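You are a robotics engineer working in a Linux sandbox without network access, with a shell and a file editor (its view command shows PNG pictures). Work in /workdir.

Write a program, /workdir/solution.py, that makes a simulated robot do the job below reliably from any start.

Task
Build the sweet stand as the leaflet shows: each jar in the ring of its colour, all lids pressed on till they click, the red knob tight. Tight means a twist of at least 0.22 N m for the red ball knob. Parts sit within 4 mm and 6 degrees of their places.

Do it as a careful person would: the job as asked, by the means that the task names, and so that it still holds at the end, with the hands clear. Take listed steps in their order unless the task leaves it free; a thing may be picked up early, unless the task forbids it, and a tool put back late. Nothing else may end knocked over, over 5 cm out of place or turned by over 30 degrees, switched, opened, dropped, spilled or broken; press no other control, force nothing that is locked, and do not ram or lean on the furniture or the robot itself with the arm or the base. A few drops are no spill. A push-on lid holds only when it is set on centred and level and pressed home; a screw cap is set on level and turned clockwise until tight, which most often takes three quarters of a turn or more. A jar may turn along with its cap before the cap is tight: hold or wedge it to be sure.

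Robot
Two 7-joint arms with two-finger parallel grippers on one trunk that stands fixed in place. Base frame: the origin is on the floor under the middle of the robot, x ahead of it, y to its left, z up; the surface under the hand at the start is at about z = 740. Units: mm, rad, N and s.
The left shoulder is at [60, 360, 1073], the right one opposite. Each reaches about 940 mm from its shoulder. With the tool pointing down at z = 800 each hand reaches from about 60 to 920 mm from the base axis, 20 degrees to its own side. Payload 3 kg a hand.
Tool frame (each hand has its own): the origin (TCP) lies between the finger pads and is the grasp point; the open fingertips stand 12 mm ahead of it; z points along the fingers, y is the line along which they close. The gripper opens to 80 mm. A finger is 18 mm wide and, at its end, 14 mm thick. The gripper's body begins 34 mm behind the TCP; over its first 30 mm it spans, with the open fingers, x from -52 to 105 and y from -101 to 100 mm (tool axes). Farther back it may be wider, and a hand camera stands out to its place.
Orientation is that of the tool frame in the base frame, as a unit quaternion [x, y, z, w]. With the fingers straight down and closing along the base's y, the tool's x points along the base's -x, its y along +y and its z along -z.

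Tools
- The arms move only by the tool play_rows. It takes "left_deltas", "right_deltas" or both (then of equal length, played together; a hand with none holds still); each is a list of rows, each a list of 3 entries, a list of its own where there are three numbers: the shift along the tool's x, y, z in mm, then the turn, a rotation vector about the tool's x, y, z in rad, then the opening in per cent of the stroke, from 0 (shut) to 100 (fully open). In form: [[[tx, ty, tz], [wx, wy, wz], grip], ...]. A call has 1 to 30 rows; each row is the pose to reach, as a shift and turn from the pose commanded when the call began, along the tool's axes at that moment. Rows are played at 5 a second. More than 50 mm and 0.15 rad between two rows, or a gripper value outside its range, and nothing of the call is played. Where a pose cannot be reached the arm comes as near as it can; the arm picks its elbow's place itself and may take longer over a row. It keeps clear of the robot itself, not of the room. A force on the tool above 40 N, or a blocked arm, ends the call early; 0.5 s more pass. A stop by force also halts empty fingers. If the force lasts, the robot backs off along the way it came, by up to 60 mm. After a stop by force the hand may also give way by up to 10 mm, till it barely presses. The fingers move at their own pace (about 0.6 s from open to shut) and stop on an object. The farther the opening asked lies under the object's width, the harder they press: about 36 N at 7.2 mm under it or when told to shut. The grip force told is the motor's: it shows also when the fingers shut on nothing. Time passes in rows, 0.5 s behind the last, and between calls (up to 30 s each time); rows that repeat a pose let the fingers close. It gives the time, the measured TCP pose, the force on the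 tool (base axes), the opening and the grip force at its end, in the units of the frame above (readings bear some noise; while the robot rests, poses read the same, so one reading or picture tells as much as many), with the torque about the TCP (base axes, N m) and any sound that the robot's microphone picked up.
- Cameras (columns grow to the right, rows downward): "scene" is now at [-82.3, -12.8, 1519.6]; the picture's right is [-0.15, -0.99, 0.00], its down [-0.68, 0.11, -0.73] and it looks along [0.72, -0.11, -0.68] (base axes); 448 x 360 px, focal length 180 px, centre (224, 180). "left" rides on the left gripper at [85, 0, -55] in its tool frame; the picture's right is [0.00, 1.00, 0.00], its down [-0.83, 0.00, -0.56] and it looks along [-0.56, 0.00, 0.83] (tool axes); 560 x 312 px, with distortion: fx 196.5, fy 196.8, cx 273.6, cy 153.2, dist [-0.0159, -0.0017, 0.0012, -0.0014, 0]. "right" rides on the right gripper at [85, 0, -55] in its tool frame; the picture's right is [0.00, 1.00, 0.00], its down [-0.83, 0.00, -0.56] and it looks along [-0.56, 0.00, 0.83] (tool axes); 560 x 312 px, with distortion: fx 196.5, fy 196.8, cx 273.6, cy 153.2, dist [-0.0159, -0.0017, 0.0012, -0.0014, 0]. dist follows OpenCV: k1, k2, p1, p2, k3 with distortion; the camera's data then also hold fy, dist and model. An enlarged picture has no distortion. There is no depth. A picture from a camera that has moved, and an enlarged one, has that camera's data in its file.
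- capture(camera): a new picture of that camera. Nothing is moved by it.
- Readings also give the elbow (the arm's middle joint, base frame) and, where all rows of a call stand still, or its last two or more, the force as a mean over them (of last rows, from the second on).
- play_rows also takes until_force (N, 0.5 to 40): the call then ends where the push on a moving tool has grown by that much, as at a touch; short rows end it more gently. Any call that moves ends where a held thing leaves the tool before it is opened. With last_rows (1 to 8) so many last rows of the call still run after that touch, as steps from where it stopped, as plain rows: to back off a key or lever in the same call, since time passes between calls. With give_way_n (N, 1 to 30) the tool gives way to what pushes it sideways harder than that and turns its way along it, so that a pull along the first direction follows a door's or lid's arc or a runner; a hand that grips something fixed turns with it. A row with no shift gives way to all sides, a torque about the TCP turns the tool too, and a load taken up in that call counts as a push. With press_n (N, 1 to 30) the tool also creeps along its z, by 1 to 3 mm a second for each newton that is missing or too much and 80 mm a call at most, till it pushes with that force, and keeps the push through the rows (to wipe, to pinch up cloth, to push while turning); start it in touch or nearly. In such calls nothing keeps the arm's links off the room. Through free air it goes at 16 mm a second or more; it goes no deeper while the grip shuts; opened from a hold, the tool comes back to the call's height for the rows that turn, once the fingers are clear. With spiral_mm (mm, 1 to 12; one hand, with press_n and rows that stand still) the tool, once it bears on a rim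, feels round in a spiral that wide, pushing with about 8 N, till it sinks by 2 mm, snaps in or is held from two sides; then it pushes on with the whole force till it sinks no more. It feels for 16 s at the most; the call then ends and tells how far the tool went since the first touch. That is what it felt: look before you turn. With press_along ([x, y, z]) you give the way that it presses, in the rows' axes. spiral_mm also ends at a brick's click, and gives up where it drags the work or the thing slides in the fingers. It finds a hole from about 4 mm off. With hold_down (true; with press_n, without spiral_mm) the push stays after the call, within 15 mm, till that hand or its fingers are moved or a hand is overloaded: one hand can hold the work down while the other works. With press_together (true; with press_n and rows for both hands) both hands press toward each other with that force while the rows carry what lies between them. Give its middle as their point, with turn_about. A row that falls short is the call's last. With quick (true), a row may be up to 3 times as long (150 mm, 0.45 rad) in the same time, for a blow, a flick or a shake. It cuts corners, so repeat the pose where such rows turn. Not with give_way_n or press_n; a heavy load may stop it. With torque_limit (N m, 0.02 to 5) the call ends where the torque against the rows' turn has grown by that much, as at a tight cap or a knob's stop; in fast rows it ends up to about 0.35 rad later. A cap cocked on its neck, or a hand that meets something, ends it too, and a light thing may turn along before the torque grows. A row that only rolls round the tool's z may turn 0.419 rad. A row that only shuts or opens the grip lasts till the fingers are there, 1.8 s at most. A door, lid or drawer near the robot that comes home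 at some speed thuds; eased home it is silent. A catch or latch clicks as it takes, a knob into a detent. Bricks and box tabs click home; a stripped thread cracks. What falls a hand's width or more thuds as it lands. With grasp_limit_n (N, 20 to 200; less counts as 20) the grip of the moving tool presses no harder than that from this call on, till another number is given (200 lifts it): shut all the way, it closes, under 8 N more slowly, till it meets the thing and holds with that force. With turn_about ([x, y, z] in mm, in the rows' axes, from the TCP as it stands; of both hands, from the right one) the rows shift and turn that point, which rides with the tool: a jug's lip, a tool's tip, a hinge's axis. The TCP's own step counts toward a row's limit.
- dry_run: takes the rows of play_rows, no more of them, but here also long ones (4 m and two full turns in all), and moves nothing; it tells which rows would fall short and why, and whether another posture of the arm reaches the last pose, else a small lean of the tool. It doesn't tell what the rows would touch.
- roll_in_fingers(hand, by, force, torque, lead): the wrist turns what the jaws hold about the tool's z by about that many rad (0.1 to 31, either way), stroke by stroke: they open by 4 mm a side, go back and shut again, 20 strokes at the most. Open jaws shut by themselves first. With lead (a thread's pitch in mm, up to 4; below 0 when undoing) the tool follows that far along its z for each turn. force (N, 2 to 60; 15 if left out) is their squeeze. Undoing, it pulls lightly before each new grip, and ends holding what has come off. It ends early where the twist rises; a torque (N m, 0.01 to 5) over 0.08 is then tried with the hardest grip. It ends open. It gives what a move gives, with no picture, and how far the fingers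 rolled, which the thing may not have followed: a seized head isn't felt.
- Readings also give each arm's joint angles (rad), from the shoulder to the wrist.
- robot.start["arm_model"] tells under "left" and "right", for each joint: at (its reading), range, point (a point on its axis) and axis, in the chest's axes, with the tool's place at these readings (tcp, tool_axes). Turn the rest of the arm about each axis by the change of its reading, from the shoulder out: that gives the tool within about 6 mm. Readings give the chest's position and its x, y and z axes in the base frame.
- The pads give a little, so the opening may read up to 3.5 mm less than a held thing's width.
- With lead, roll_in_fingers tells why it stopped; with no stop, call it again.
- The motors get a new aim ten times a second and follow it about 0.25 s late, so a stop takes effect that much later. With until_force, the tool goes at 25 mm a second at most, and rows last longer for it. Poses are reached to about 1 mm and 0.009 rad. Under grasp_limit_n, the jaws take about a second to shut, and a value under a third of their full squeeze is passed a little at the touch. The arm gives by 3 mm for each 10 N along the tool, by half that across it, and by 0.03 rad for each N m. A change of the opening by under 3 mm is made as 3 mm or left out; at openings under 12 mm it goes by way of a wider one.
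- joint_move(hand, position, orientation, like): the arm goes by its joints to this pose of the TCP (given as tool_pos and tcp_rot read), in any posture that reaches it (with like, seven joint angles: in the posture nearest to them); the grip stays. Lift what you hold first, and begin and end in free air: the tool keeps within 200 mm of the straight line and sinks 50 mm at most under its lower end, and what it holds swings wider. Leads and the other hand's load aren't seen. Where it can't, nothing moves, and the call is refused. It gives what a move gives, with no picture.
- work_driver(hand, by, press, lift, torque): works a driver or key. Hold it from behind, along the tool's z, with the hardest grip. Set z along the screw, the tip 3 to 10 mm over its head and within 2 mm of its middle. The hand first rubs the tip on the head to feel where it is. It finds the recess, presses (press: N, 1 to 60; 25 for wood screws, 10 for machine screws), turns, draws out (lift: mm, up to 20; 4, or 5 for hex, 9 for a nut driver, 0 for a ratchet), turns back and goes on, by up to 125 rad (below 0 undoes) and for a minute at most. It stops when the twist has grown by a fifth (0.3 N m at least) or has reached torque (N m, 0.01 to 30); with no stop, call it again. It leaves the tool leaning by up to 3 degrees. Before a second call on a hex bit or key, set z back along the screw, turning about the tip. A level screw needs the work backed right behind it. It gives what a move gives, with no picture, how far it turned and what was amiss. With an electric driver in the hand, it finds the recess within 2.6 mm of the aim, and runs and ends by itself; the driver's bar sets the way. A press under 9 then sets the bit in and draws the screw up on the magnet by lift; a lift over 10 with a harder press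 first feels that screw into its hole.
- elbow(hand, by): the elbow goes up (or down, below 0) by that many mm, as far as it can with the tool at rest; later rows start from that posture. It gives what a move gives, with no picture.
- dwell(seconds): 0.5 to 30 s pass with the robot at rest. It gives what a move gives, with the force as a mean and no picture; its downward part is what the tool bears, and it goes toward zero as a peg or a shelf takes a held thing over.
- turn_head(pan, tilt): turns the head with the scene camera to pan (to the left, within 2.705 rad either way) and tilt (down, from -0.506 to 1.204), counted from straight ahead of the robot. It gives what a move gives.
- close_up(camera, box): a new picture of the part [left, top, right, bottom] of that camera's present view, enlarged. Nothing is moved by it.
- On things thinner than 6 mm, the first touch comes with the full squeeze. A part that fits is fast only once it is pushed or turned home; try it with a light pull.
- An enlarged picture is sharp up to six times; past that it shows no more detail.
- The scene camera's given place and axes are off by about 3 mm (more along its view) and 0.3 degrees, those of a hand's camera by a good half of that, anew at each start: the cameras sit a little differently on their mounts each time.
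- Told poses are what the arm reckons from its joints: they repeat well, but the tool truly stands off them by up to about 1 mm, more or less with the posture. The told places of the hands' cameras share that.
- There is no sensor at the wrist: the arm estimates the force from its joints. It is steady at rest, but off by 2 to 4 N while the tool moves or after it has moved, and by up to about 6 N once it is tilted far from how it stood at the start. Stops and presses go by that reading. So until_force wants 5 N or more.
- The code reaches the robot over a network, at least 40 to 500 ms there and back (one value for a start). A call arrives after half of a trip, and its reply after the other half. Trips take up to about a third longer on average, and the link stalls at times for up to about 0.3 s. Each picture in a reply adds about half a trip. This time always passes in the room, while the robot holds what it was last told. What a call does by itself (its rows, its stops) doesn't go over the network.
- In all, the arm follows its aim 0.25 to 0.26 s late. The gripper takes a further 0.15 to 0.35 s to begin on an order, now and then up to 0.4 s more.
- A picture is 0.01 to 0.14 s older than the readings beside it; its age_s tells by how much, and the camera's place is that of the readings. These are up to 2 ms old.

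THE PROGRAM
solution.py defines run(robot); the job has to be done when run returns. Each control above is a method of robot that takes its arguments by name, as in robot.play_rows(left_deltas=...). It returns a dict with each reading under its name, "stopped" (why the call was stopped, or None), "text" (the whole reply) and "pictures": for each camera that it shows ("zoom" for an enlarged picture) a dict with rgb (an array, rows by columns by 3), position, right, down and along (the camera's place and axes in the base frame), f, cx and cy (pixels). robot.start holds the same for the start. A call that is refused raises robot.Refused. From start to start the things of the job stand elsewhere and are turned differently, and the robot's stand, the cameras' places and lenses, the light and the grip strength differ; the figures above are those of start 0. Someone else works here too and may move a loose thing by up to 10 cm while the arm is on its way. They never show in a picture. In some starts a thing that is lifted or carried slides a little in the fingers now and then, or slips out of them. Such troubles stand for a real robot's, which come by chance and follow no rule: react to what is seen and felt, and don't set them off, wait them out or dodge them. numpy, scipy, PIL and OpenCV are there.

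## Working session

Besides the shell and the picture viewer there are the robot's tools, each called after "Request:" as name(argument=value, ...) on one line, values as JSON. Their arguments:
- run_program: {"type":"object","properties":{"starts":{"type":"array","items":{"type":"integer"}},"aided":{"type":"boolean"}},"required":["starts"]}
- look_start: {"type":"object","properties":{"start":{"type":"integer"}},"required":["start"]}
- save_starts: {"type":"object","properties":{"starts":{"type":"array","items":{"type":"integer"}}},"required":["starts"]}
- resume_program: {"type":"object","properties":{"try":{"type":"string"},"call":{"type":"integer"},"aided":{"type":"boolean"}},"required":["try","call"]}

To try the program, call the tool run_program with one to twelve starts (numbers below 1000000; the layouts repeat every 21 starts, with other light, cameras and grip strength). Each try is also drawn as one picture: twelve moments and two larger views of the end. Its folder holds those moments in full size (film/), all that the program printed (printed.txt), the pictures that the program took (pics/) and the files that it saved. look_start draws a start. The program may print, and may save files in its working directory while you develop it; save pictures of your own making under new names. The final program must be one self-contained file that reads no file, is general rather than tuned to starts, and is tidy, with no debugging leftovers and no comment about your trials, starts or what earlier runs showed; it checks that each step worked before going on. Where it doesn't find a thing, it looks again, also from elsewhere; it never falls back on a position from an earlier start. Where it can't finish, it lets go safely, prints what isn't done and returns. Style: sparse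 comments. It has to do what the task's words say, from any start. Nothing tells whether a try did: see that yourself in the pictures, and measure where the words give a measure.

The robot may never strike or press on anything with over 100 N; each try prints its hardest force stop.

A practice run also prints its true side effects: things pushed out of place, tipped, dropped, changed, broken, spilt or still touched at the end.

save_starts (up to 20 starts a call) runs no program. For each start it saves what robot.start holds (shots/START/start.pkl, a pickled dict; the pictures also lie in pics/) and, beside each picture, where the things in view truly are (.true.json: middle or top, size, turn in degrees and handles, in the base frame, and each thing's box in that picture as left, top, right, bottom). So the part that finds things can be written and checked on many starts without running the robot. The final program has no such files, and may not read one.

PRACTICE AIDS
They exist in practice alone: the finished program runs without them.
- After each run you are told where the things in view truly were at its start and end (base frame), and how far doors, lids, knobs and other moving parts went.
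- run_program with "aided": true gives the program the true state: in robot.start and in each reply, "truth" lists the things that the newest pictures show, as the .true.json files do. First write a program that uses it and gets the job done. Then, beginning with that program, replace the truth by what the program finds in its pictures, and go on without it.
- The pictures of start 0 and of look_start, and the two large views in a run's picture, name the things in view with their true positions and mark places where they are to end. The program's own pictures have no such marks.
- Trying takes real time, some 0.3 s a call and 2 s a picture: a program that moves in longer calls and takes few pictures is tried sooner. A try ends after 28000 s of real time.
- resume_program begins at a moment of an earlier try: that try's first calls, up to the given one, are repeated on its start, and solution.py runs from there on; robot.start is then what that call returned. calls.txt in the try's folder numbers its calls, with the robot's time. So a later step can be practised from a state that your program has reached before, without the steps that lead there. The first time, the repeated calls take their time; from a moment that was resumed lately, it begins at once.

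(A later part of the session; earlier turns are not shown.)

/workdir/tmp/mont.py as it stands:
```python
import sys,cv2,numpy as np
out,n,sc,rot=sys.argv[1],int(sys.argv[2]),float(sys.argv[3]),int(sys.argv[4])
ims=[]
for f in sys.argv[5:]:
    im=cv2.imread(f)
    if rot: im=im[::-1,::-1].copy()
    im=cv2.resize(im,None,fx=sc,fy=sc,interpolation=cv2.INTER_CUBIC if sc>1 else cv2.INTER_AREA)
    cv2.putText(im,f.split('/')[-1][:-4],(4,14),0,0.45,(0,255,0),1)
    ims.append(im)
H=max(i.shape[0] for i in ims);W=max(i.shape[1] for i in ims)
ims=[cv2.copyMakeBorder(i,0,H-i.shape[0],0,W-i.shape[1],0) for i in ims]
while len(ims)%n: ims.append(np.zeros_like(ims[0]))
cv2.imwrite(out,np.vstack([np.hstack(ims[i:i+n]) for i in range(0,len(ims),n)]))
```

```bash
cd /workdir; head -44 runs/009_start0/printed.txt | cut -c1-170; head -1 runs/009_start0/printed.txt;  P=runs/009_start0/pics; Z=($(ls $P/*.png | grep -v -e 000_ -e scene)); python3 tmp/mont.py tmp/m.png 3 1 1 ${Z[@]:2:15}
```

```text
dict_keys(['stopped', 'text', 'time', 'left_tool_pos', 'left_tcp_rot', 'left_wrist_force', 'left_wrist_torque', 'left_opening', 'left_finger_force', 'left_joint angles', 
  pitch 0 0.03 0.0 70.0 29.999999999999996
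  pitch 10 0.0 0.0 59.99999999999999 20.0
  pitch 20 0.0 0.0 50.0 10.0
  plan time 1.591283438
gripped 40.6 [-0.4 -0.1  1.6] [-2.5 -1.   4.2]
lifted 40.6 [-0.5  0.8 -3.1] None
 near [-0.3  0.2 12. ] [-0.4  1.6 -1.7] None
 down [ 0.2 -0.4 -0.3] [-1.2  1.3  1. ] stopped in row 17 (right hand): the force on the tool changed by as much as was asked; the commanded pose now lies on the row's li
  pitch 0 0.0 0.0 0.0 -29.999999999999996
  pitch 10 0.0 0.0 -10.0 -29.999999999999996
  pitch 20 0.0 0.0 -10.0 -29.999999999999996
  pitch 30 0.0 0.0 -10.0 -29.999999999999996
  plan time 3.9019980220000003
gripped 19.5 [-0.1  0.  -0.5] [2.2 0.8 0.3]
lifted 0.0 [1.2 0.6 0.6] stopped in row 4 (left hand): the held thing left the tool; the commanded pose is now the measured one
 near [-0.2 -0.  11.4] [0.8 0.1 0.9] None
 down [-0.2 -0.  -3.8] [ 0.7 -0.5  1.2] None
   TRUTH long spacer sleeve [821.0, 258.0, 806.0] [744.0, 869.0] 1.0 0
  pitch 55 0.04 1.23 70.0 110.0
  pitch 60 0.05 1.19 0.0 110.0
  plan time 1.5341902960000002
gripped 0.0 [-0.  0. -0.] [-0.8  2.  -1.9]
lifted 0.0 [-1.5  2.3 -3.4] None
   TRUTH long spacer sleeve [821.0, 258.0, 806.0] [744.0, 869.0] 1.0 0
 slide [  0.1   0.5 215.1] [0.  1.5 0.4] None
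 slide [  0.2   0.7 149.4] [-1.9  2.6 -0.9] None
 slide [  0.6   0.9 127.8] [ 0.2  1.7 -1.5] stopped in row 9 (right hand): the force on the tool changed by as much as was asked; the commanded pose now lies on the row's
 slide [  0.7   0.4 127.9] [-0.5  1.1 -1.7] stopped in row 3 (right hand): the force on the tool changed by as much as was asked; the commanded pose now lies on the row's
 down [  0.5   0.6 127.9] [-0.8  0.6 -1. ] stopped in row 2 (right hand): the force on the tool changed by as much as was asked; the commanded pose now lies on the row's 
   TRUTH sweet stand base [752.0, -142.0, 874.0] [740.0, 1009.0] -90.0 0
   TRUTH long spacer sleeve [821.0, 258.0, 806.0] [744.0, 869.0] 1.0 0
  pitch -40 0.01 1.35 -90.0 -90.0
  pitch -45 0.01 0.9 -90.0 -90.0
  pitch -50 0.01 0.9 -90.0 -90.0
  plan time 3.0409202529999995
gripped 23.7 [-0.3  0.5  0.1] [-2.5  1.8 -0.8]
lifted 23.7 [-0.9  1.7 -4.7] None
   TRUTH upper tier [752.0, -143.0, 1046.0] [1026.0, 1067.0] -90.0 0
 slide [ 0.1  0.8 90.4] [-1.1  1.5 -2.4] None
 slide [-0.4 -0.3 11.6] [-1.5  2.9 -2.1] None
 down [-0.3 -0.  -4.2] [-0.9  2.7 -2. ] None
   TRUTH sweet stand base [752.0, -142.0, 874.0] [740.0, 1009.0] -90.0 0
   TRUTH upper tier [752.0, -142.0, 889.0] [865.0, 914.0] -90.0 2
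dict_keys(['stopped', 'text', 'time', 'left_tool_pos', 'left_tcp_rot', 'left_wrist_force', 'left_wrist_torque', 'left_opening', 'left_finger_force', 'left_joint angles', 'left_elbow', 'right_tool_pos', 'right_tcp_rot', 'right_wrist_force', 'right_wrist_torque', 'right_opening', 'right_finger_force', 'right_joint angles', 'right_elbow', "right joints allow a turn about the tool's z of", 'chest position', 'chest axes', 'head pan, tilt', 'truth', 'pictures', 'arm_model'])
```

View /workdir/tmp/m.png

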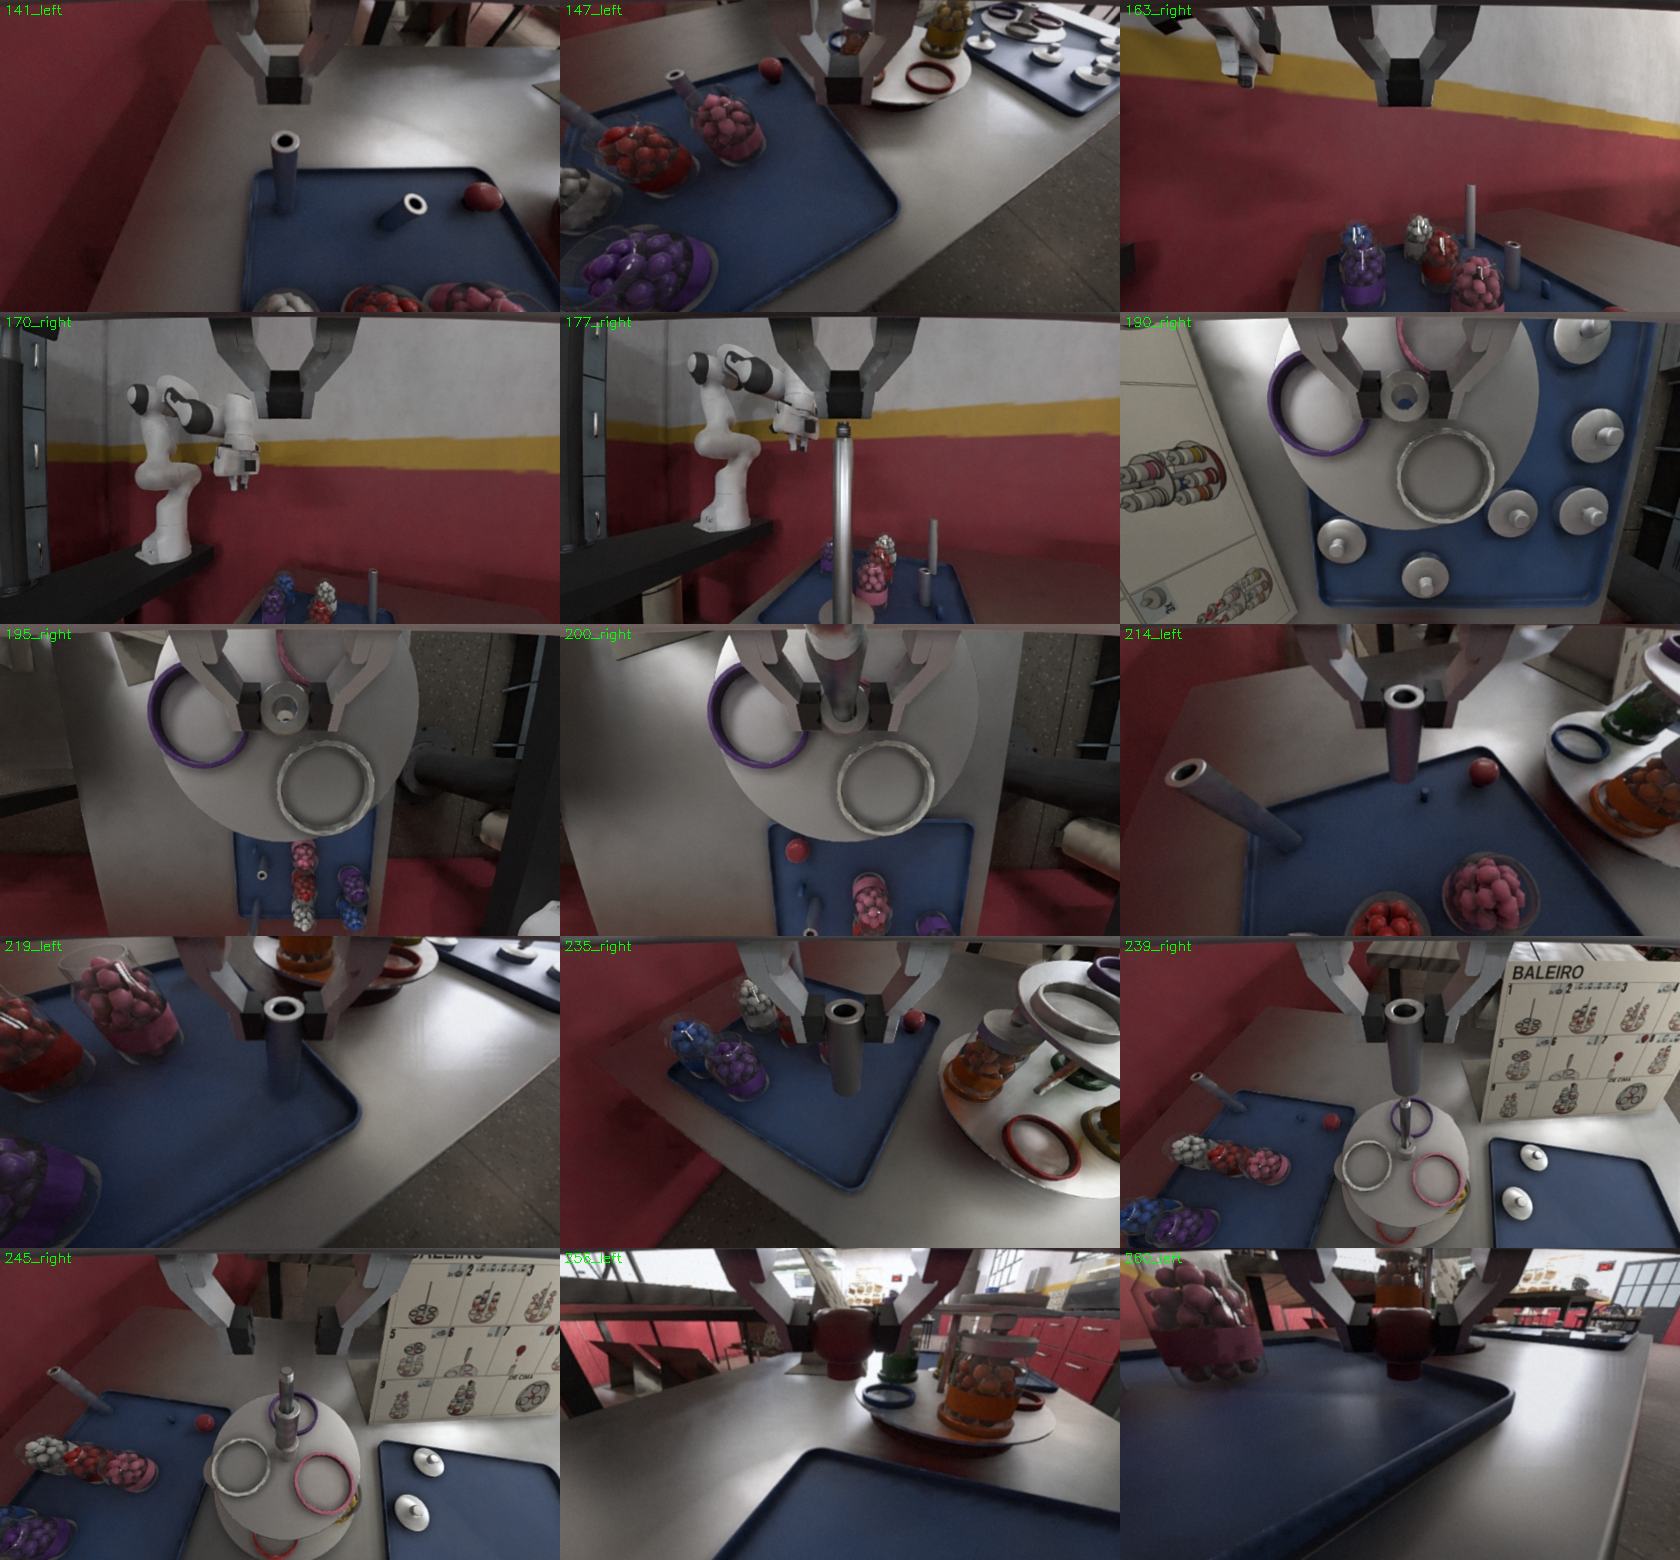

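```bash
cd /workdir && ls && cat src/a_kin.py && cat src/b_move.py
```

```text
exp1.py
exp2.py
kin.py
lib0.py
pics
runs
shots
solution.py
src
start0
tmp
import numpy as np
import cv2
from scipy.ndimage import map_coordinates
from scipy.optimize import least_squares
from scipy.sparse.csgraph import dijkstra
from scipy.spatial.transform import Rotation

UP = np.array([0.0, 0.0, 1.0])
DEG = np.pi / 180
TABLE = 740.0
WALL_Y = 505.0


def rot_z(a):
    c, s, o = np.cos(a), np.sin(a), np.zeros(np.shape(a))
    return np.moveaxis(np.array([[c, -s, o], [s, c, o], [o, o, o + 1]]), (0, 1), (-2, -1))


def rot_y(a):
    c, s, o = np.cos(a), np.sin(a), np.zeros(np.shape(a))
    return np.moveaxis(np.array([[c, o, s], [o, o + 1, o], [-s, o, c]]), (0, 1), (-2, -1))


def attitude(yaw, pitch):
    """Tool axes with level jaws; the camera faces along yaw and the fingers lean that way by pitch."""
    return rot_z(yaw) @ rot_y(np.pi - np.asarray(pitch, float))


def wrap(a):
    return (a + np.pi) % (2 * np.pi) - np.pi


def apply(R, v):
    return (R @ np.asarray(v, float)[..., None])[..., 0]


def norm(v):
    return np.linalg.norm(v, axis=-1)


class Kinematics:
    """Closed-form model of one arm; the left arm is the mirror image of the right one."""
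    UPPER, FORE, HAND = np.array([82.5, 0, 316]), np.array([-82.5, 0, 384]), np.array([-88.0, 0, 207])

    def __init__(self, side, start):
        model = start['arm_model'][side]
        self.limits = np.array(model['range'])
        self.shoulder = np.array(model['point'][0]) + start['chest position']
        self.mirror = np.array([1, -1 if side == 'left' else 1, 1])

    def forward(self, q):
        """TCP, tool axes, and the arm's links as balls (centre, radius)."""
        q = np.moveaxis(np.asarray(q, float), -1, 0)
        R3 = rot_z(q[0]) @ rot_y(q[1]) @ rot_z(q[2])
        R4 = R3 @ rot_y(q[3])
        R5 = R4 @ rot_z(q[4])
        R6 = R5 @ rot_y(q[5])
        elbow = R3 @ self.UPPER
        wrist = elbow + R4 @ self.FORE
        links = [(elbow, 85), (elbow / 2, 70)]
        links += [(wrist + R5 @ [0, y, -z], r) for y, z, r in (
            (-10, 0, 52), (35, 0, 54), (82, 0, 50), (82, 50, 42), (76, 100, 42), (55, 150, 48),
            (20, 200, 56), (0, 260, 62), (0, 330, 66))]
        links += [(wrist + R6 @ [-44, 0, 0], 50)]
        centres = np.stack([c for c, _ in links], -2) * self.mirror + self.shoulder
        tcp = (wrist + R6 @ self.HAND) * self.mirror + self.shoulder
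        return tcp, R6 @ rot_z(q[6]) * np.outer(self.mirror, self.mirror), centres, np.array([r for _, r in links])

    def inverse(self, p, R, q7):
        """Joint angles with the elbow up for a given last joint; NaN where the pose is out of reach."""
        R6 = R * np.outer(self.mirror, self.mirror) @ rot_z(-q7)
        wrist = (p - self.shoulder) * self.mirror - R6 @ self.HAND
        a, b = norm(self.UPPER), norm(self.FORE)
        straight = np.arctan2(82.5, 316) + np.arctan2(82.5, 384)
        with np.errstate(invalid='ignore'):
            q4 = straight + np.arccos((norm(wrist) ** 2 - a * a - b * b) / (2 * a * b))
            v4 = rot_y(-q4) @ self.UPPER + self.FORE
            v6 = apply(np.swapaxes(R6, -1, -2), wrist)
            spread = np.arccos(v4[..., 2] / np.hypot(v6[..., 0], v6[..., 2]))
        found = []
        for sign in (1, -1):
            q6 = wrap(sign * spread - np.arctan2(v6[..., 0], v6[..., 2]) - 1) + 1
            u = apply(rot_y(q6), v6)
            q5 = wrap(np.arctan2(0, v4[..., 0]) - np.arctan2(u[..., 1], u[..., 0]))
            R3 = R6 @ rot_y(-q6) @ rot_z(-q5) @ rot_y(-q4)
            for s in (1, -1):
                q1 = np.arctan2(s * R3[..., 1, 2], s * R3[..., 0, 2])
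                q3 = np.arctan2(s * R3[..., 2, 1], -s * R3[..., 2, 0])
                q2 = s * np.arccos(np.clip(R3[..., 2, 2], -1, 1))
                found.append(np.stack([q1, q2, q3, q4, q5, q6, q7 + 0 * q1], -1))
        return np.stack(found, -2)

    def margin(self, q):
        return np.nan_to_num(np.minimum(q - self.limits[:, 0], self.limits[:, 1] - q).min(-1), nan=-1)


def box_balls(xs, ys, zs, r, step):
    axes = [np.linspace(lo + r, hi - r, max(1, int(np.ceil((hi - lo - 2 * r) / step)) + 1)) for lo, hi in (xs, ys, zs)]
    grid = np.stack(np.meshgrid(*axes), -1).reshape(-1, 3)
    return np.c_[grid, np.full(len(grid), r)]


HAND_BALLS = np.vstack([
    box_balls((-20, 20), (-102, 102), (-46, -34), 6, 9.5),
    box_balls((-21, 21), (-104, 104), (-124, -38), 21, 20),
    box_balls((-53, -31), (-16, 16), (-100, -46), 4, 8),
    box_balls((75, 107), (-14, 14), (-82, -48), 10, 8),
    [[x, 0, -95 + (x - 30) * 0.55, 6] for x in range(30, 80, 8)],
    [[0, y, -135, 26] for y in (-68, -45, 45, 68)],
    [[0, 0, -z, 46] for z in range(135, 270, 22)],
    [[0, 0, -100, 34]]])


def hand_balls(opening):
    finger = [[x, y, z, r] for x in (-5, 5) for y, z, r in (
        (4, 8, 4.5), (10, 8, 4.5), (4, 0, 4.5), (10, 0, 4.5), (14, -8, 5), (18, -16, 5), (21, -23, 5), (20, -31, 6))]
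    finger = np.array(finger) + [0, opening / 2, 0, 0]
    return np.vstack([finger, finger * [1, -1, 1, 1], HAND_BALLS])


def gap_to(cylinders, centres, radii):
    """Least distance from balls to upright cylinders given as rows of x, y, radius, bottom, top."""
    gap = np.full(centres.shape[:-2], 500.0)
    for x, y, r, z0, z1 in cylinders:
        side = np.hypot(centres[..., 0] - x, centres[..., 1] - y) - r
        end = np.abs(centres[..., 2] - (z0 + z1) / 2) - (z1 - z0) / 2
        d = np.hypot(np.maximum(side, 0), np.maximum(end, 0)) + np.minimum(np.maximum(side, end), 0)
        gap = np.minimum(gap, (d - radii).min(-1))
    return gap


class Trouble(Exception):
    """A step did not work as planned."""


class Space:
    """What the arms keep clear of: upright cylinders, the table, the wall on the left and the leaflet."""

    def __init__(self, cylinders, leaflet_x):
        self.cylinders, self.leaflet_x = cylinders, leaflet_x

    def gap(self, centres, radii):
        x, y, z = np.moveaxis(centres, -1, 0)
        leaflet = np.maximum(np.maximum(0.92 * (self.leaflet_x - x) + 0.39 * (z - TABLE), y + 235), z - 1010)
        room = (np.minimum(leaflet, WALL_Y - y) - radii).min(-1)
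        return np.minimum(room, gap_to(self.cylinders, centres, radii))

    def tool_gap(self, p, R, balls):
        """Gap of tool-borne balls to all things, and their height over the trays' rims."""
        centres = p[..., None, :] + balls[:, :3] @ np.swapaxes(R, -1, -2)
        return self.gap(centres, balls[:, 3]), (centres[..., 2] - balls[:, 3]).min(-1) - (TABLE + 12)


def shortfall(value, wanted):
    return np.maximum(0, 1 - value / wanted) ** 2


class Arm:
    LAST_JOINT = np.arange(-3.5, 1.95, 0.04)

    def __init__(self, robot, side):
        self.robot, self.side = robot, side
        self.kin = Kinematics(side, robot.start)
        self.grip = 100.0
        self.load = np.zeros((0, 4))
        self.load_up = None
        self.rng = np.random.default_rng(0)
        self.read(robot.start)

    def read(self, reply):
        self.p = np.array(reply[self.side + '_tool_pos'], float)
        self.R = Rotation.from_quat(reply[self.side + '_tcp_rot']).as_matrix()
        self.q = np.array(reply[self.side + '_joint angles'], float)
        self.force = np.array(reply[self.side + '_wrist_force'], float)
        self.opening = reply[self.side + '_opening']
        return reply

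    def cylinders(self):
        _, _, centres, radii = self.kin.forward(self.q)
        hand = np.array([[0, y, -70, 60] for y in (-60, 0, 60)] + [[0, 0, 0, 55], [80, 0, -65, 35], [0, 0, -200, 60]])
        centres, radii = np.vstack([centres, self.p + hand[:, :3] @ self.R.T]), np.r_[radii, hand[:, 3]]
        return [(x, y, r + 20, z - r - 20, z + r + 20) for (x, y, z), r in zip(centres, radii)]

    def play(self, rows, **options):
        rows = [[np.asarray(t, float).tolist(), np.asarray(w, float).tolist(), self.grip] for t, w in rows]
        return self.read(self.robot.play_rows(**{self.side + '_deltas': rows}, **options))

    def jaws(self, opening):
        self.grip = float(np.clip(opening / 0.8, 0, 100))
        return self.play([(np.zeros(3), np.zeros(3))] * 2)

    def slide(self, shift, step=15.0, **options):
        """Straight move by a shift in base axes."""
        n = int(np.clip(np.ceil(norm(shift) / step), 1, 30))
        return self.play([(self.R.T @ shift * k / n, np.zeros(3)) for k in range(1, n + 1)], **options)

    def jump(self, p, R, like=None):
        like = self.q if like is None else like
        try:
            reply = self.robot.joint_move(hand=self.side, position=np.asarray(p).tolist(), like=like.tolist(),
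                                          orientation=Rotation.from_matrix(R).as_quat().tolist())
        except self.robot.Refused as refusal:
            raise Trouble(f'{self.side} arm: {refusal}')
        self.read(reply)
        if reply['stopped']:
            raise Trouble(f'{self.side} arm stopped: {reply["stopped"]}')

    def postures(self, p, R):
        q = self.kin.inverse(p, R, self.LAST_JOINT).reshape(-1, 7)
        q = q[self.kin.margin(q) > 0.06]
        return q[(q[:, 3] > 0.68) & (np.abs(q[:, 0]) < 1.9) & (q[:, 1] > -0.9) & (np.abs(q[:, 2]) < 2.0)]

    def nearest(self, p, R, like):
        q = self.postures(p, R)
        return q[norm(q - like).argmin()] if len(q) else None

    def strain(self, q, space):
        """Cost of postures: near things, near the joints' ends, stretched or with the elbow swung far out."""
        _, _, centres, radii = self.kin.forward(q)
        gap = np.minimum(space.gap(centres, radii), (centres[..., 2] - radii).min(-1) - TABLE - 20)
        cost = (3 * shortfall(gap, 45) + shortfall(self.kin.margin(q), 0.35) + shortfall(q[..., 3] - 0.6, 0.35)
                + 0.03 * (q[..., 4] ** 2 + q[..., 2] ** 2) + 0.004 * q[..., 6] ** 2)
        return np.where((gap > 8) & (centres[..., 0, 2] > 1080), cost, np.inf)

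    def approaches(self, point, pitch, yaws, balls, rise, space, offset=np.zeros(3)):
        """For each yaw, the cost and top posture of coming straight down till the tool's point offset is at point."""
        R = attitude(yaws, pitch + 0 * yaws)
        low = point - R @ offset
        heights = np.linspace(0, rise, int(rise / 22) + 2)
        gap, floor = space.tool_gap(low + heights[:, None, None] * UP, R, balls)
        gap, floor = gap.min(0), floor.min(0)
        costs, tops = np.full(len(yaws), np.inf), [None] * len(yaws)
        for i in np.flatnonzero((gap > 3.5) & (floor > 0)):
            q = self.postures(low[i], R[i])
            high = self.postures(low[i] + rise * UP, R[i])
            if len(q) and len(high):
                apart = norm(q[:, None] - high)
                cost = np.maximum(self.strain(q, space), self.strain(high, space)[apart.argmin(1)])
                cost += 0.3 * np.maximum(0, apart.min(1) - rise / 150) ** 2
                costs[i], tops[i] = cost.min() + 3 * shortfall(gap[i], 25), high[apart[cost.argmin()].argmin()]
        return costs, tops

    def gaps(self, q, space):
        p, R, centres, radii = self.kin.forward(q)
        gap, floor = space.tool_gap(p, R, np.vstack([hand_balls(self.opening), self.load]))
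        links = np.minimum(space.gap(centres, radii), (centres[..., 2] - radii).min(-1) - TABLE - 12)
        gap = np.minimum(np.minimum(gap, floor + 5), links - 8)
        if self.load_up is not None:
            gap = np.where((R @ self.load_up)[..., 2] > np.cos(12 * DEG), gap, -50)
        return gap, p

    def route(self, goal, space):
        """Postures to pass on the way to goal, from a lazily checked roadmap."""
        ends = np.array([self.q, goal])
        end_gap, end_p = self.gaps(ends, space)
        end_R = self.kin.forward(ends)[1]
        yaw = np.arctan2(-end_R[:, 0, 1], end_R[:, 1, 1])
        pitch = np.arctan2(-end_R[:, 2, 0], -end_R[:, 2, 2])

        def clear(a, b):
            n = int(max(np.abs(b - a)[:4].max() / 0.025, np.abs(b - a).max() / 0.07)) + 3
            gap, p = self.gaps(np.linspace(a, b, n), space)
            wanted = (end_gap - 2.5 + 0.12 * norm(p[:, None] - end_p)).min(1)
            return (gap >= np.minimum(wanted, 20)).all()

        nodes, checked = list(ends), {}
        for spread in (0, 40, 70, 110, 150, 200):
            for k in range(24 if spread else 0):
                t = (0, 1)[k % 2] if k < 8 else self.rng.random()
                like = ends[0] + t * (ends[1] - ends[0])
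                p = end_p[0] + t * (end_p[1] - end_p[0]) + self.rng.normal(0, spread * (0.3 if k < 8 else 1), 3)
                p[2] = max(p[2], end_p[:, 2].min()) + self.rng.random() * 1.5 * spread
                turn = wrap(yaw[1] - yaw[0] - (ends[0, 6] - ends[1, 6]) * self.kin.mirror[1])
                turn += (ends[0, 6] - ends[1, 6]) * self.kin.mirror[1]
                heading = yaw[0] + t * turn + self.rng.normal(0, spread / 250)
                q = self.nearest(p, attitude(heading, pitch[0] + t * (pitch[1] - pitch[0])), like)
                if q is not None and self.gaps(q, space)[0] > min(22, end_gap.min() + 5):
                    nodes.append(q)
            weight = norm((np.array(nodes)[:, None] - nodes) * [1.5, 1.5, 1, 1.5, 0.7, 0.7, 0.4]) + 0.3
            for (i, j), ok in checked.items():
                weight[i, j] = weight[j, i] = weight[i, j] if ok else 0
            for _ in range(150):
                before = dijkstra(weight, indices=1, return_predecessors=True)[1]
                if before[0] < 0:
                    break
                path = [0]
                while path[-1] != 1:
                    path.append(before[path[-1]])
                for i, j in zip(path, path[1:]):
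                    key = (min(i, j), max(i, j))
                    if key not in checked:
                        checked[key] = clear(nodes[i], nodes[j])
                    if not checked[key]:
                        weight[i, j] = weight[j, i] = 0
                        break
                else:
                    return [nodes[i] for i in path]
        raise Trouble(f'no free way for the {self.side} arm')

    def travel(self, goal, space):
        path = self.route(goal, space)
        for a, b in zip(path, path[1:]):
            length = norm(np.diff(self.kin.forward(np.array([a, b]))[0], axis=0))[0]
            n = int(max(length / 300, np.abs(b - a)[:6].max() / 1.2)) + 1
            for q in np.linspace(a, b, n + 1)[1:]:
                self.jump(*self.kin.forward(q)[:2], q)
```

```bash
cd /workdir && cat exp2.py && cat lib0.py && cat tmp/rect.py && cat tmp/geo.py
```

```text
import time
YAWS=np.arange(-180,180,10)*DEG
SH=dict(jar=[(27,0,57),(21,57,75)],lid=[(25.5,0,13),(8,13,28)],long=[(10,0,125)],short=[(10,0,60)],tier=[(86,0,13),(12,0,40)],knob=[(16,0,36)],base=[(112,0,44),(5,0,269)])
GR=dict(jar=(70,40,54),lid=(21.5,16,34),long=(116,20,40),short=(52,20,40),tier=(32,24,42),knob=(21,32,50),base=(248,10,36))
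class P:
    def __init__(s,kind,pos): s.kind=kind; s.pos=np.array(pos,float)
def balls_of(kind):
    out=[]
    for r,z0,z1 in SH[kind]:
        if r<=16: out+=[[0,0,z,r] for z in np.linspace(z0+4,z1-4,int((z1-z0)/8)+1)]
        else: out+=[[(r-6)*np.cos(a),(r-6)*np.sin(a),z,6.5] for a in np.linspace(0,6.283,int(r*.6),endpoint=False) for z in np.linspace(z0+6,z1-6,int((z1-z0)/16)+1)]
    return np.array(out,float)
class Job:
    def __init__(s,robot):
        s.r=robot; s.L=Arm(robot,'left'); s.R=Arm(robot,'right'); s.parts={}
        T=robot.capture(camera='scene')['truth']; n=0
        for t in T:
            nm=t['name']; pos=[*t['centre'][:2],t['foot_top_z'][0]]
            if 'sweet jar' in nm: s.parts[nm.split()[0]]=P('jar',pos)
            elif nm=='jar lid': s.parts[f'lid{n}']=P('lid',pos); n+=1
            else:
                k={'sweet':'base','long':'long','short':'short','upper':'tier'}[nm.split()[0]]; s.parts[k]=P(k,pos); s.parts[k].yaw=(t['yaw']+90)*DEG
        s.parts['knob']=P('knob',[823,30,744])
    def truth(s,*names):
        for t in s.r.capture(camera='scene')['truth']:
            if any(n in t['name'] for n in names): print('   TRUTH',t['name'],t['centre'],t['foot_top_z'],t['yaw'],t['tilt'])
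    def space(s,arm,*skip):
        cyl=[(p.pos[0],p.pos[1],r,p.pos[2]+a,p.pos[2]+b) for p in s.parts.values() if p not in skip for r,a,b in SH[p.kind]]
        return Space(cyl+(s.L if arm is s.R else s.R).cylinders(),890)
    def park(s,arm):
        sg=1 if arm is s.L else -1
        p=np.array([430,sg*(300 if sg>0 else 480),1050.]); q=arm.postures(p,attitude(0.,0.)); sp=s.space(arm)
        arm.travel(q[arm.strain(q,sp).argmin()],sp)
    def plan(s,arm,part,dest,pitches,rise=(95,95),dyaw=None,skip=()):
        h,w,op=GR[part.kind]; best=None; t=time.process_time()
        for th in pitches:
            a,qa=arm.approaches(part.pos+h*UP,th*DEG,YAWS,hand_balls(op),rise[0],s.space(arm,part),6*UP)
            b,qb=arm.approaches(dest+h*UP,th*DEG,YAWS+(dyaw or 0),hand_balls(w+10),rise[1],s.space(arm,part,*skip),6*UP)
            i,j=(a.argmin(),b.argmin()) if dyaw is None else [(a+b).argmin()]*2
            c=a[i]+b[j]+(th/100)**2
            print('  pitch',th,a[i].round(2),b[j].round(2),YAWS[i]/DEG,YAWS[j]/DEG)
            if best is None or c<best[0]: best=(c,th*DEG,YAWS[i],qa[i],YAWS[j]+(dyaw or 0),qb[j])
        print('  plan time',time.process_time()-t)
        return best
    def pick(s,arm,part,pl,rise):
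        h,w,op=GR[part.kind]; _,th,y,q,_,_=pl
        arm.jaws(op); arm.travel(q,s.space(arm)); R=attitude(y,th)
        tgt=part.pos+h*UP-6*R[:,2]
        arm.jump(tgt+rise*UP,R); arm.slide(tgt-arm.p,until_force=12)
        o=arm.jaws(0); print('gripped',arm.opening,arm.p-tgt,arm.force)
        s.foot=arm.R.T@(part.pos-arm.p); s.foot[1]=0
        b=balls_of(part.kind); arm.load=np.c_[b[:,:3]@arm.R+s.foot,b[:,3]]; arm.load_up=arm.R.T@UP
        o=arm.slide(rise*UP); print('lifted',arm.opening,arm.force,o['stopped'])
        s.r.capture(camera=arm.side)
    def hover(s,arm,part,pl,dest,rise):
        _,th,_,_,y,q=pl; arm.travel(q,s.space(arm,part)); R=attitude(y,th)
        tgt=dest-R@s.foot; arm.jump(tgt+rise*UP,R); return tgt
    def release(s,arm,part,dest,rise):
        arm.jaws(GR[part.kind][1]+12); arm.load=np.zeros((0,4)); arm.load_up=None; part.pos=np.array(dest,float); arm.slide(rise*UP)
    def move(s,arm,part,dest,pitches,rise=(95,95),skip=()):
        dest=np.array(dest,float)
        pl=s.plan(arm,part,dest,pitches,rise,skip=skip); s.pick(arm,part,pl,rise[0]); tgt=s.hover(arm,part,pl,dest,rise[1])
        o=arm.slide(tgt+12*UP-arm.p,until_force=10); print(' near',arm.p-tgt,arm.force,o['stopped'])
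        s.r.capture(camera=arm.side)
        o=arm.slide(tgt-4*UP-arm.p,1.0,until_force=6); print(' down',arm.p-tgt,arm.force,o['stopped'])
        return tgt

def extra(o): return [l for l in o['text'].split('\n') if not l.startswith(('left_','right_','chest','head','time'))]
def run(robot):
    np.set_printoptions(precision=1,suppress=True,linewidth=170)
    print(robot.start.keys())
    J=Job(robot); R=J.R; L=J.L; B=J.parts['base']; pt=J.parts
    ring=lambda a,r,z:np.array([B.pos[0]+r*np.cos(a*DEG+B.yaw),B.pos[1]+r*np.sin(a*DEG+B.yaw),z])
    J.park(R)
    stage=[603,28,744]
    J.move(R,pt['yellow'],ring(-108,76,776),(0,10,20)); J.release(R,pt['yellow'],ring(-108,76,776),60); J.park(R)
    J.move(L,pt['long'],stage,(0,10,20,30),(110,110)); J.release(L,pt['long'],stage,40); J.truth('long'); J.park(L)
    d=ring(0,0,776); p=pt['long']
    pl=J.plan(R,p,d,(55,60),(100,250)); J.pick(R,p,pl,100); tgt=J.hover(R,p,pl,d,250)
    robot.capture(camera='right'); J.truth('long')
    for h in (215,150,80,12):
        o=R.slide(tgt+h*UP-R.p,4,until_force=12); print(' slide',R.p-tgt,R.force,o['stopped'])
    o=R.slide(tgt-4*UP-R.p,1.0,until_force=6); print(' down',R.p-tgt,R.force,o['stopped'])
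    robot.capture(camera='right')
    R.jaws(36); R.load=np.zeros((0,4)); R.load_up=None; p.pos=d; R.slide(-60*R.R[:,2]); J.truth('long','base')
    p=pt['tier']; d=ring(0,0,901)
    pl=J.plan(R,p,d,(-40,-45,-50),(60,125),dyaw=B.yaw-p.yaw); J.pick(R,p,pl,60); tgt=J.hover(R,p,pl,d,125)
    robot.capture(camera='right'); J.truth('tier')
    for h in (90,12):
        o=R.slide(tgt+h*UP-R.p,4,until_force=12); print(' slide',R.p-tgt,R.force,o['stopped'])
    o=R.slide(tgt-4*UP-R.p,1.0,until_force=6); print(' down',R.p-tgt,R.force,o['stopped'])
    robot.capture(camera='right')
    R.jaws(40); R.load=np.zeros((0,4)); R.load_up=None; p.pos=d; R.slide(-60*R.R[:,2]); J.truth('tier','base'); J.park(R)
    J.move(L,pt['short'],stage,(0,10,20,30),(95,95)); J.release(L,pt['short'],stage,40); J.truth('short'); J.park(L)
    d=ring(0,0,941); p=pt['short']
    pl=J.plan(R,p,d,(0,10,20),(100,85)); J.pick(R,p,pl,100); tgt=J.hover(R,p,pl,d,85)
    robot.capture(camera='right')
    o=R.slide(tgt+12*UP-R.p,4,until_force=12); print(' slide',R.p-tgt,R.force,o['stopped'])
    o=R.slide(tgt-4*UP-R.p,1.0,until_force=6); print(' down',R.p-tgt,R.force,o['stopped'])
    J.release(R,p,d,40); J.truth('short','tier');robot.capture(camera='right'); J.park(R)
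    J.move(L,pt['knob'],stage,(0,10,20,30),(95,95)); J.release(L,pt['knob'],stage,40); robot.close_up(camera='left',box=[180,100,380,212]); J.park(L)
    d=ring(0,0,1001); p=pt['knob']
    pl=J.plan(R,p,d,(0,),(100,25)); J.pick(R,p,pl,100); tgt=J.hover(R,p,pl,d,25)
    robot.close_up(camera='right',box=[180,130,380,242])
    o=R.slide(tgt-2*UP-R.p,1.0,until_force=6); print(' down',R.p-tgt,R.force,o['stopped'],extra(o))
import numpy as np, cv2, json
from scipy.spatial.transform import Rotation as Rot, Slerp

def down(yaw=0.0, pitch=0.0):
    R0=np.diag([-1.,1,-1])
    return Rot.from_euler('z',yaw).as_matrix()@Rot.from_euler('y',-pitch).as_matrix()@R0

class Arm:
    def __init__(s,robot,side):
        s.r=robot; s.side=side; s.upd(robot.start); s.g=100
    def upd(s,o):
        s.o=o
        s.p=np.array(o[s.side+'_tool_pos'],float); s.R=Rot.from_quat(o[s.side+'_tcp_rot']).as_matrix()
    def go(s,p,R=None,g=None,step=40,**kw):
        p=np.array(p,float); R=s.R if R is None else R
        if g is not None: s.g=g
        while True:
            d=s.R.T@(p-s.p); w=Rot.from_matrix(s.R.T@R).as_rotvec()
            n=int(max(1,np.ceil(np.linalg.norm(d)/step),np.ceil(np.linalg.norm(w)/0.14)))
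            rows=[[list(d*k/n),list(w*k/n),s.g] for k in range(1,min(n,30)+1)]
            o=s.r.play_rows(**{s.side+'_deltas':rows},**kw); s.upd(o)
            if n<=30 or o['stopped']: break
        print(s.side,'go',p.round(1),'->',s.p,o['stopped'],list(o['pictures']) if 'pictures' in o else None)
        return o
def save(name,pic):
    cv2.imwrite(name+'.png',pic['rgb'][...,::-1])
def proj(pic,P):
    d=np.asarray(P,float)-np.asarray(pic['position'])
    x,y,z=d@np.asarray(pic['right']),d@np.asarray(pic['down']),d@np.asarray(pic['along'])
    return np.stack([pic['cx']+pic['f']*x/z,pic['cy']+pic['f']*y/z],-1)
def campose(a):
    C=np.array([[0,1,0],[-0.8269,0,-0.5622],[-0.5622,0,0.8269]])
    return dict(position=a.p+a.R@np.array([85,0,-55]),right=a.R@C[0],down=a.R@C[1],along=a.R@C[2],f=196.5,cx=273.6,cy=153.2)
def zoom(a,P,z):
    u,v=proj(campose(a),P); w,h=280/z,156/z
    u=np.clip(u,w,560-w); v=np.clip(v,h,312-h)
    return a.r.close_up(camera=a.side,box=[u-w,v-h,u+w,v+h])['pictures']['zoom']
def look(a,P,yaw,pitch,dist,z):
    R=down(yaw,pitch)
    p=np.array(P,float)-R@np.array([-0.5622,0,0.8269])*dist-R@np.array([85,0,-55])
    a.go(p,R)
    return zoom(a,P,z)
import cv2,numpy as np,json,sys
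sys.path.insert(0,'/workdir')
from lib0 import proj
def load(f):
    p=json.load(open(f+'.json')); p['rgb']=cv2.imread(f+'.png')[...,::-1]; return p
def rect(p,O,U,V,ur,vr,sc=3,grid=20,gain=1.0):
    us=np.arange(ur[0],ur[1],1/sc); vs=np.arange(vr[1],vr[0],-1/sc)
    P=np.array(O,float)+us[None,:,None]*np.array(U,float)+vs[:,None,None]*np.array(V,float)
    m=proj(p,P).astype(np.float32)-0.5
    im=cv2.remap(np.ascontiguousarray(p['rgb'][...,::-1]),m[...,0],m[...,1],cv2.INTER_CUBIC)
    im=np.clip(im*gain,0,255).astype(np.uint8)
    ov=im.copy()
    for u in range(int(np.ceil(ur[0]/grid))*grid,int(ur[1]),grid):
        x=int(round((u-ur[0])*sc)); cv2.line(ov,(x,0),(x,im.shape[0]),(0,255,0),1); cv2.putText(im,str(u),(x+1,10),0,0.35,(0,255,255),1)
    for v in range(int(np.ceil(vr[0]/grid))*grid,int(vr[1]),grid):
        y=int(round((vr[1]-v)*sc)); cv2.line(ov,(0,y),(im.shape[1],y),(0,255,0),1); cv2.putText(im,str(v),(0,y-1),0,0.35,(0,255,255),1)
    return cv2.addWeighted(im,0.8,ov,0.2,0)
def hs(ims):
    H=max(i.shape[0] for i in ims)
    return np.hstack([cv2.copyMakeBorder(i,0,H-i.shape[0],0,4,0) for i in ims])
import sys; sys.path.insert(0,'/workdir/tmp')
from rect import *
from scipy.optimize import least_squares
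from scipy.spatial.transform import Rotation as Rot
from scipy.ndimage import map_coordinates
np.set_printoptions(precision=2,suppress=True,linewidth=150)
P='/workdir/runs/006_start0/pics/'
Bv=[load(P+n+'_zoom') for n in ('005','007','009','012','015')]
Tv=[load(P+n+'_zoom') for n in ('019','021','024','026','028')]
def cam(p,c):
    A=np.array([p['right'],p['down'],p['along']]).T
    return np.array(p['position'])+A@c[:3],A@Rot.from_rotvec(c[3:6]/1000).as_matrix()
def pj(p,c,X):
    o,A=cam(p,c); d=(X-o)@A
    return np.array([p['cx'],p['cy']])+p['f']*(1+c[6]/1000)*d[:,:2]/d[:,2:]
for p in Bv+Tv:
    im=cv2.GaussianBlur(p['rgb'].astype(np.float32),(0,0),0.7)
    p['sat']=(im.max(2)-im.min(2))/(im.max(2)+10)
    p['lum']=np.log(im.mean(2)+10)
a=np.linspace(0,2*np.pi,60,endpoint=False); N=np.stack([np.cos(a),np.sin(a),0*a],1)
names='tx ty tz wx wy wz f bx by bz ba Rb ro ri h Rp tx ty tz ta Rt Rq'.split()
x=np.array([0,0,0,0,0,0,0,752,-142,776,0,76,31,28,8,112,759,-513,748,0,52,86.])
def curves(x,p,isb):
    out=[];C=np.array(p['position'])
    c=x[7:10] if isb else x[16:19]
    angs=np.radians(x[10]+np.array([180,108,36,-36,-108])) if isb else np.radians(x[19]+np.array([0,-120]))
    for an in angs:
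        rc=c+(x[11] if isb else x[20])*np.array([np.cos(an),np.sin(an),0])
        c0=(x0[7:10] if isb else x0[16:19])+(76 if isb else 52)*np.array([np.cos(round(an,1)),np.sin(round(an,1)),0])
        face=((C-c0-30*N)*N).sum(1)>0
        out.append((rc+x[12]*N+np.outer(~face,[0,0,x[14]]),'sat',-1))
        out.append((rc+x[13]*N+np.outer(face,[0,0,x[14]]),'sat',1))
    out.append((c+(x[15] if isb else x[21])*N,'lum',-1))
    return out
x0=x.copy()
for it,rng in enumerate((6,5,4,3,2,2)):
    obs=[]
    for p,isb in [(p,True) for p in Bv]+[(p,False) for p in Tv]:
        L=[]
        for X,ft,sg in curves(x,p,isb):
            u=pj(p,x,X); n=pj(p,x,X+N*.1)-u
            t=pj(p,x,X+np.cross([0,0,1],N)*.1)-u; t/=np.linalg.norm(t,axis=1)[:,None]
            n=n-t*(n*t).sum(1)[:,None]; n/=np.linalg.norm(n,axis=1)[:,None]
            s=np.arange(-rng,rng+.01,.1)
            f=lambda d:map_coordinates(p[ft],((u[:,None]+(s+d)[None,:,None]*n[:,None]-.5)[...,::-1]).transpose(2,0,1),order=1,mode='nearest')
            g=sg*(f(.7)-f(-.7)); k=g.argmax(1); ok=(g.max(1)>.05)&(k>0)&(k<len(s)-1)
            L.append((u+s[k][:,None]*n,n,ok))
        obs.append((p,isb,L))
    def res(x):
        r=[]
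        for p,isb,L in obs:
            for (X,_,_),(u,n,ok) in zip(curves(x,p,isb),L): r.append((((pj(p,x,X)-u)*n).sum(1))[ok])
        return np.concatenate(r+[x[:3]/5,x[3:6]/10,[x[6]/10]])
    r=least_squares(res,x,loss='soft_l1',f_scale=.4); x=r.x
    print(rng,len(r.fun),np.median(abs(r.fun)))
print(dict(zip(names,x.round(2).tolist())))
np.save('/workdir/tmp/c006.npy',x[:7])
```

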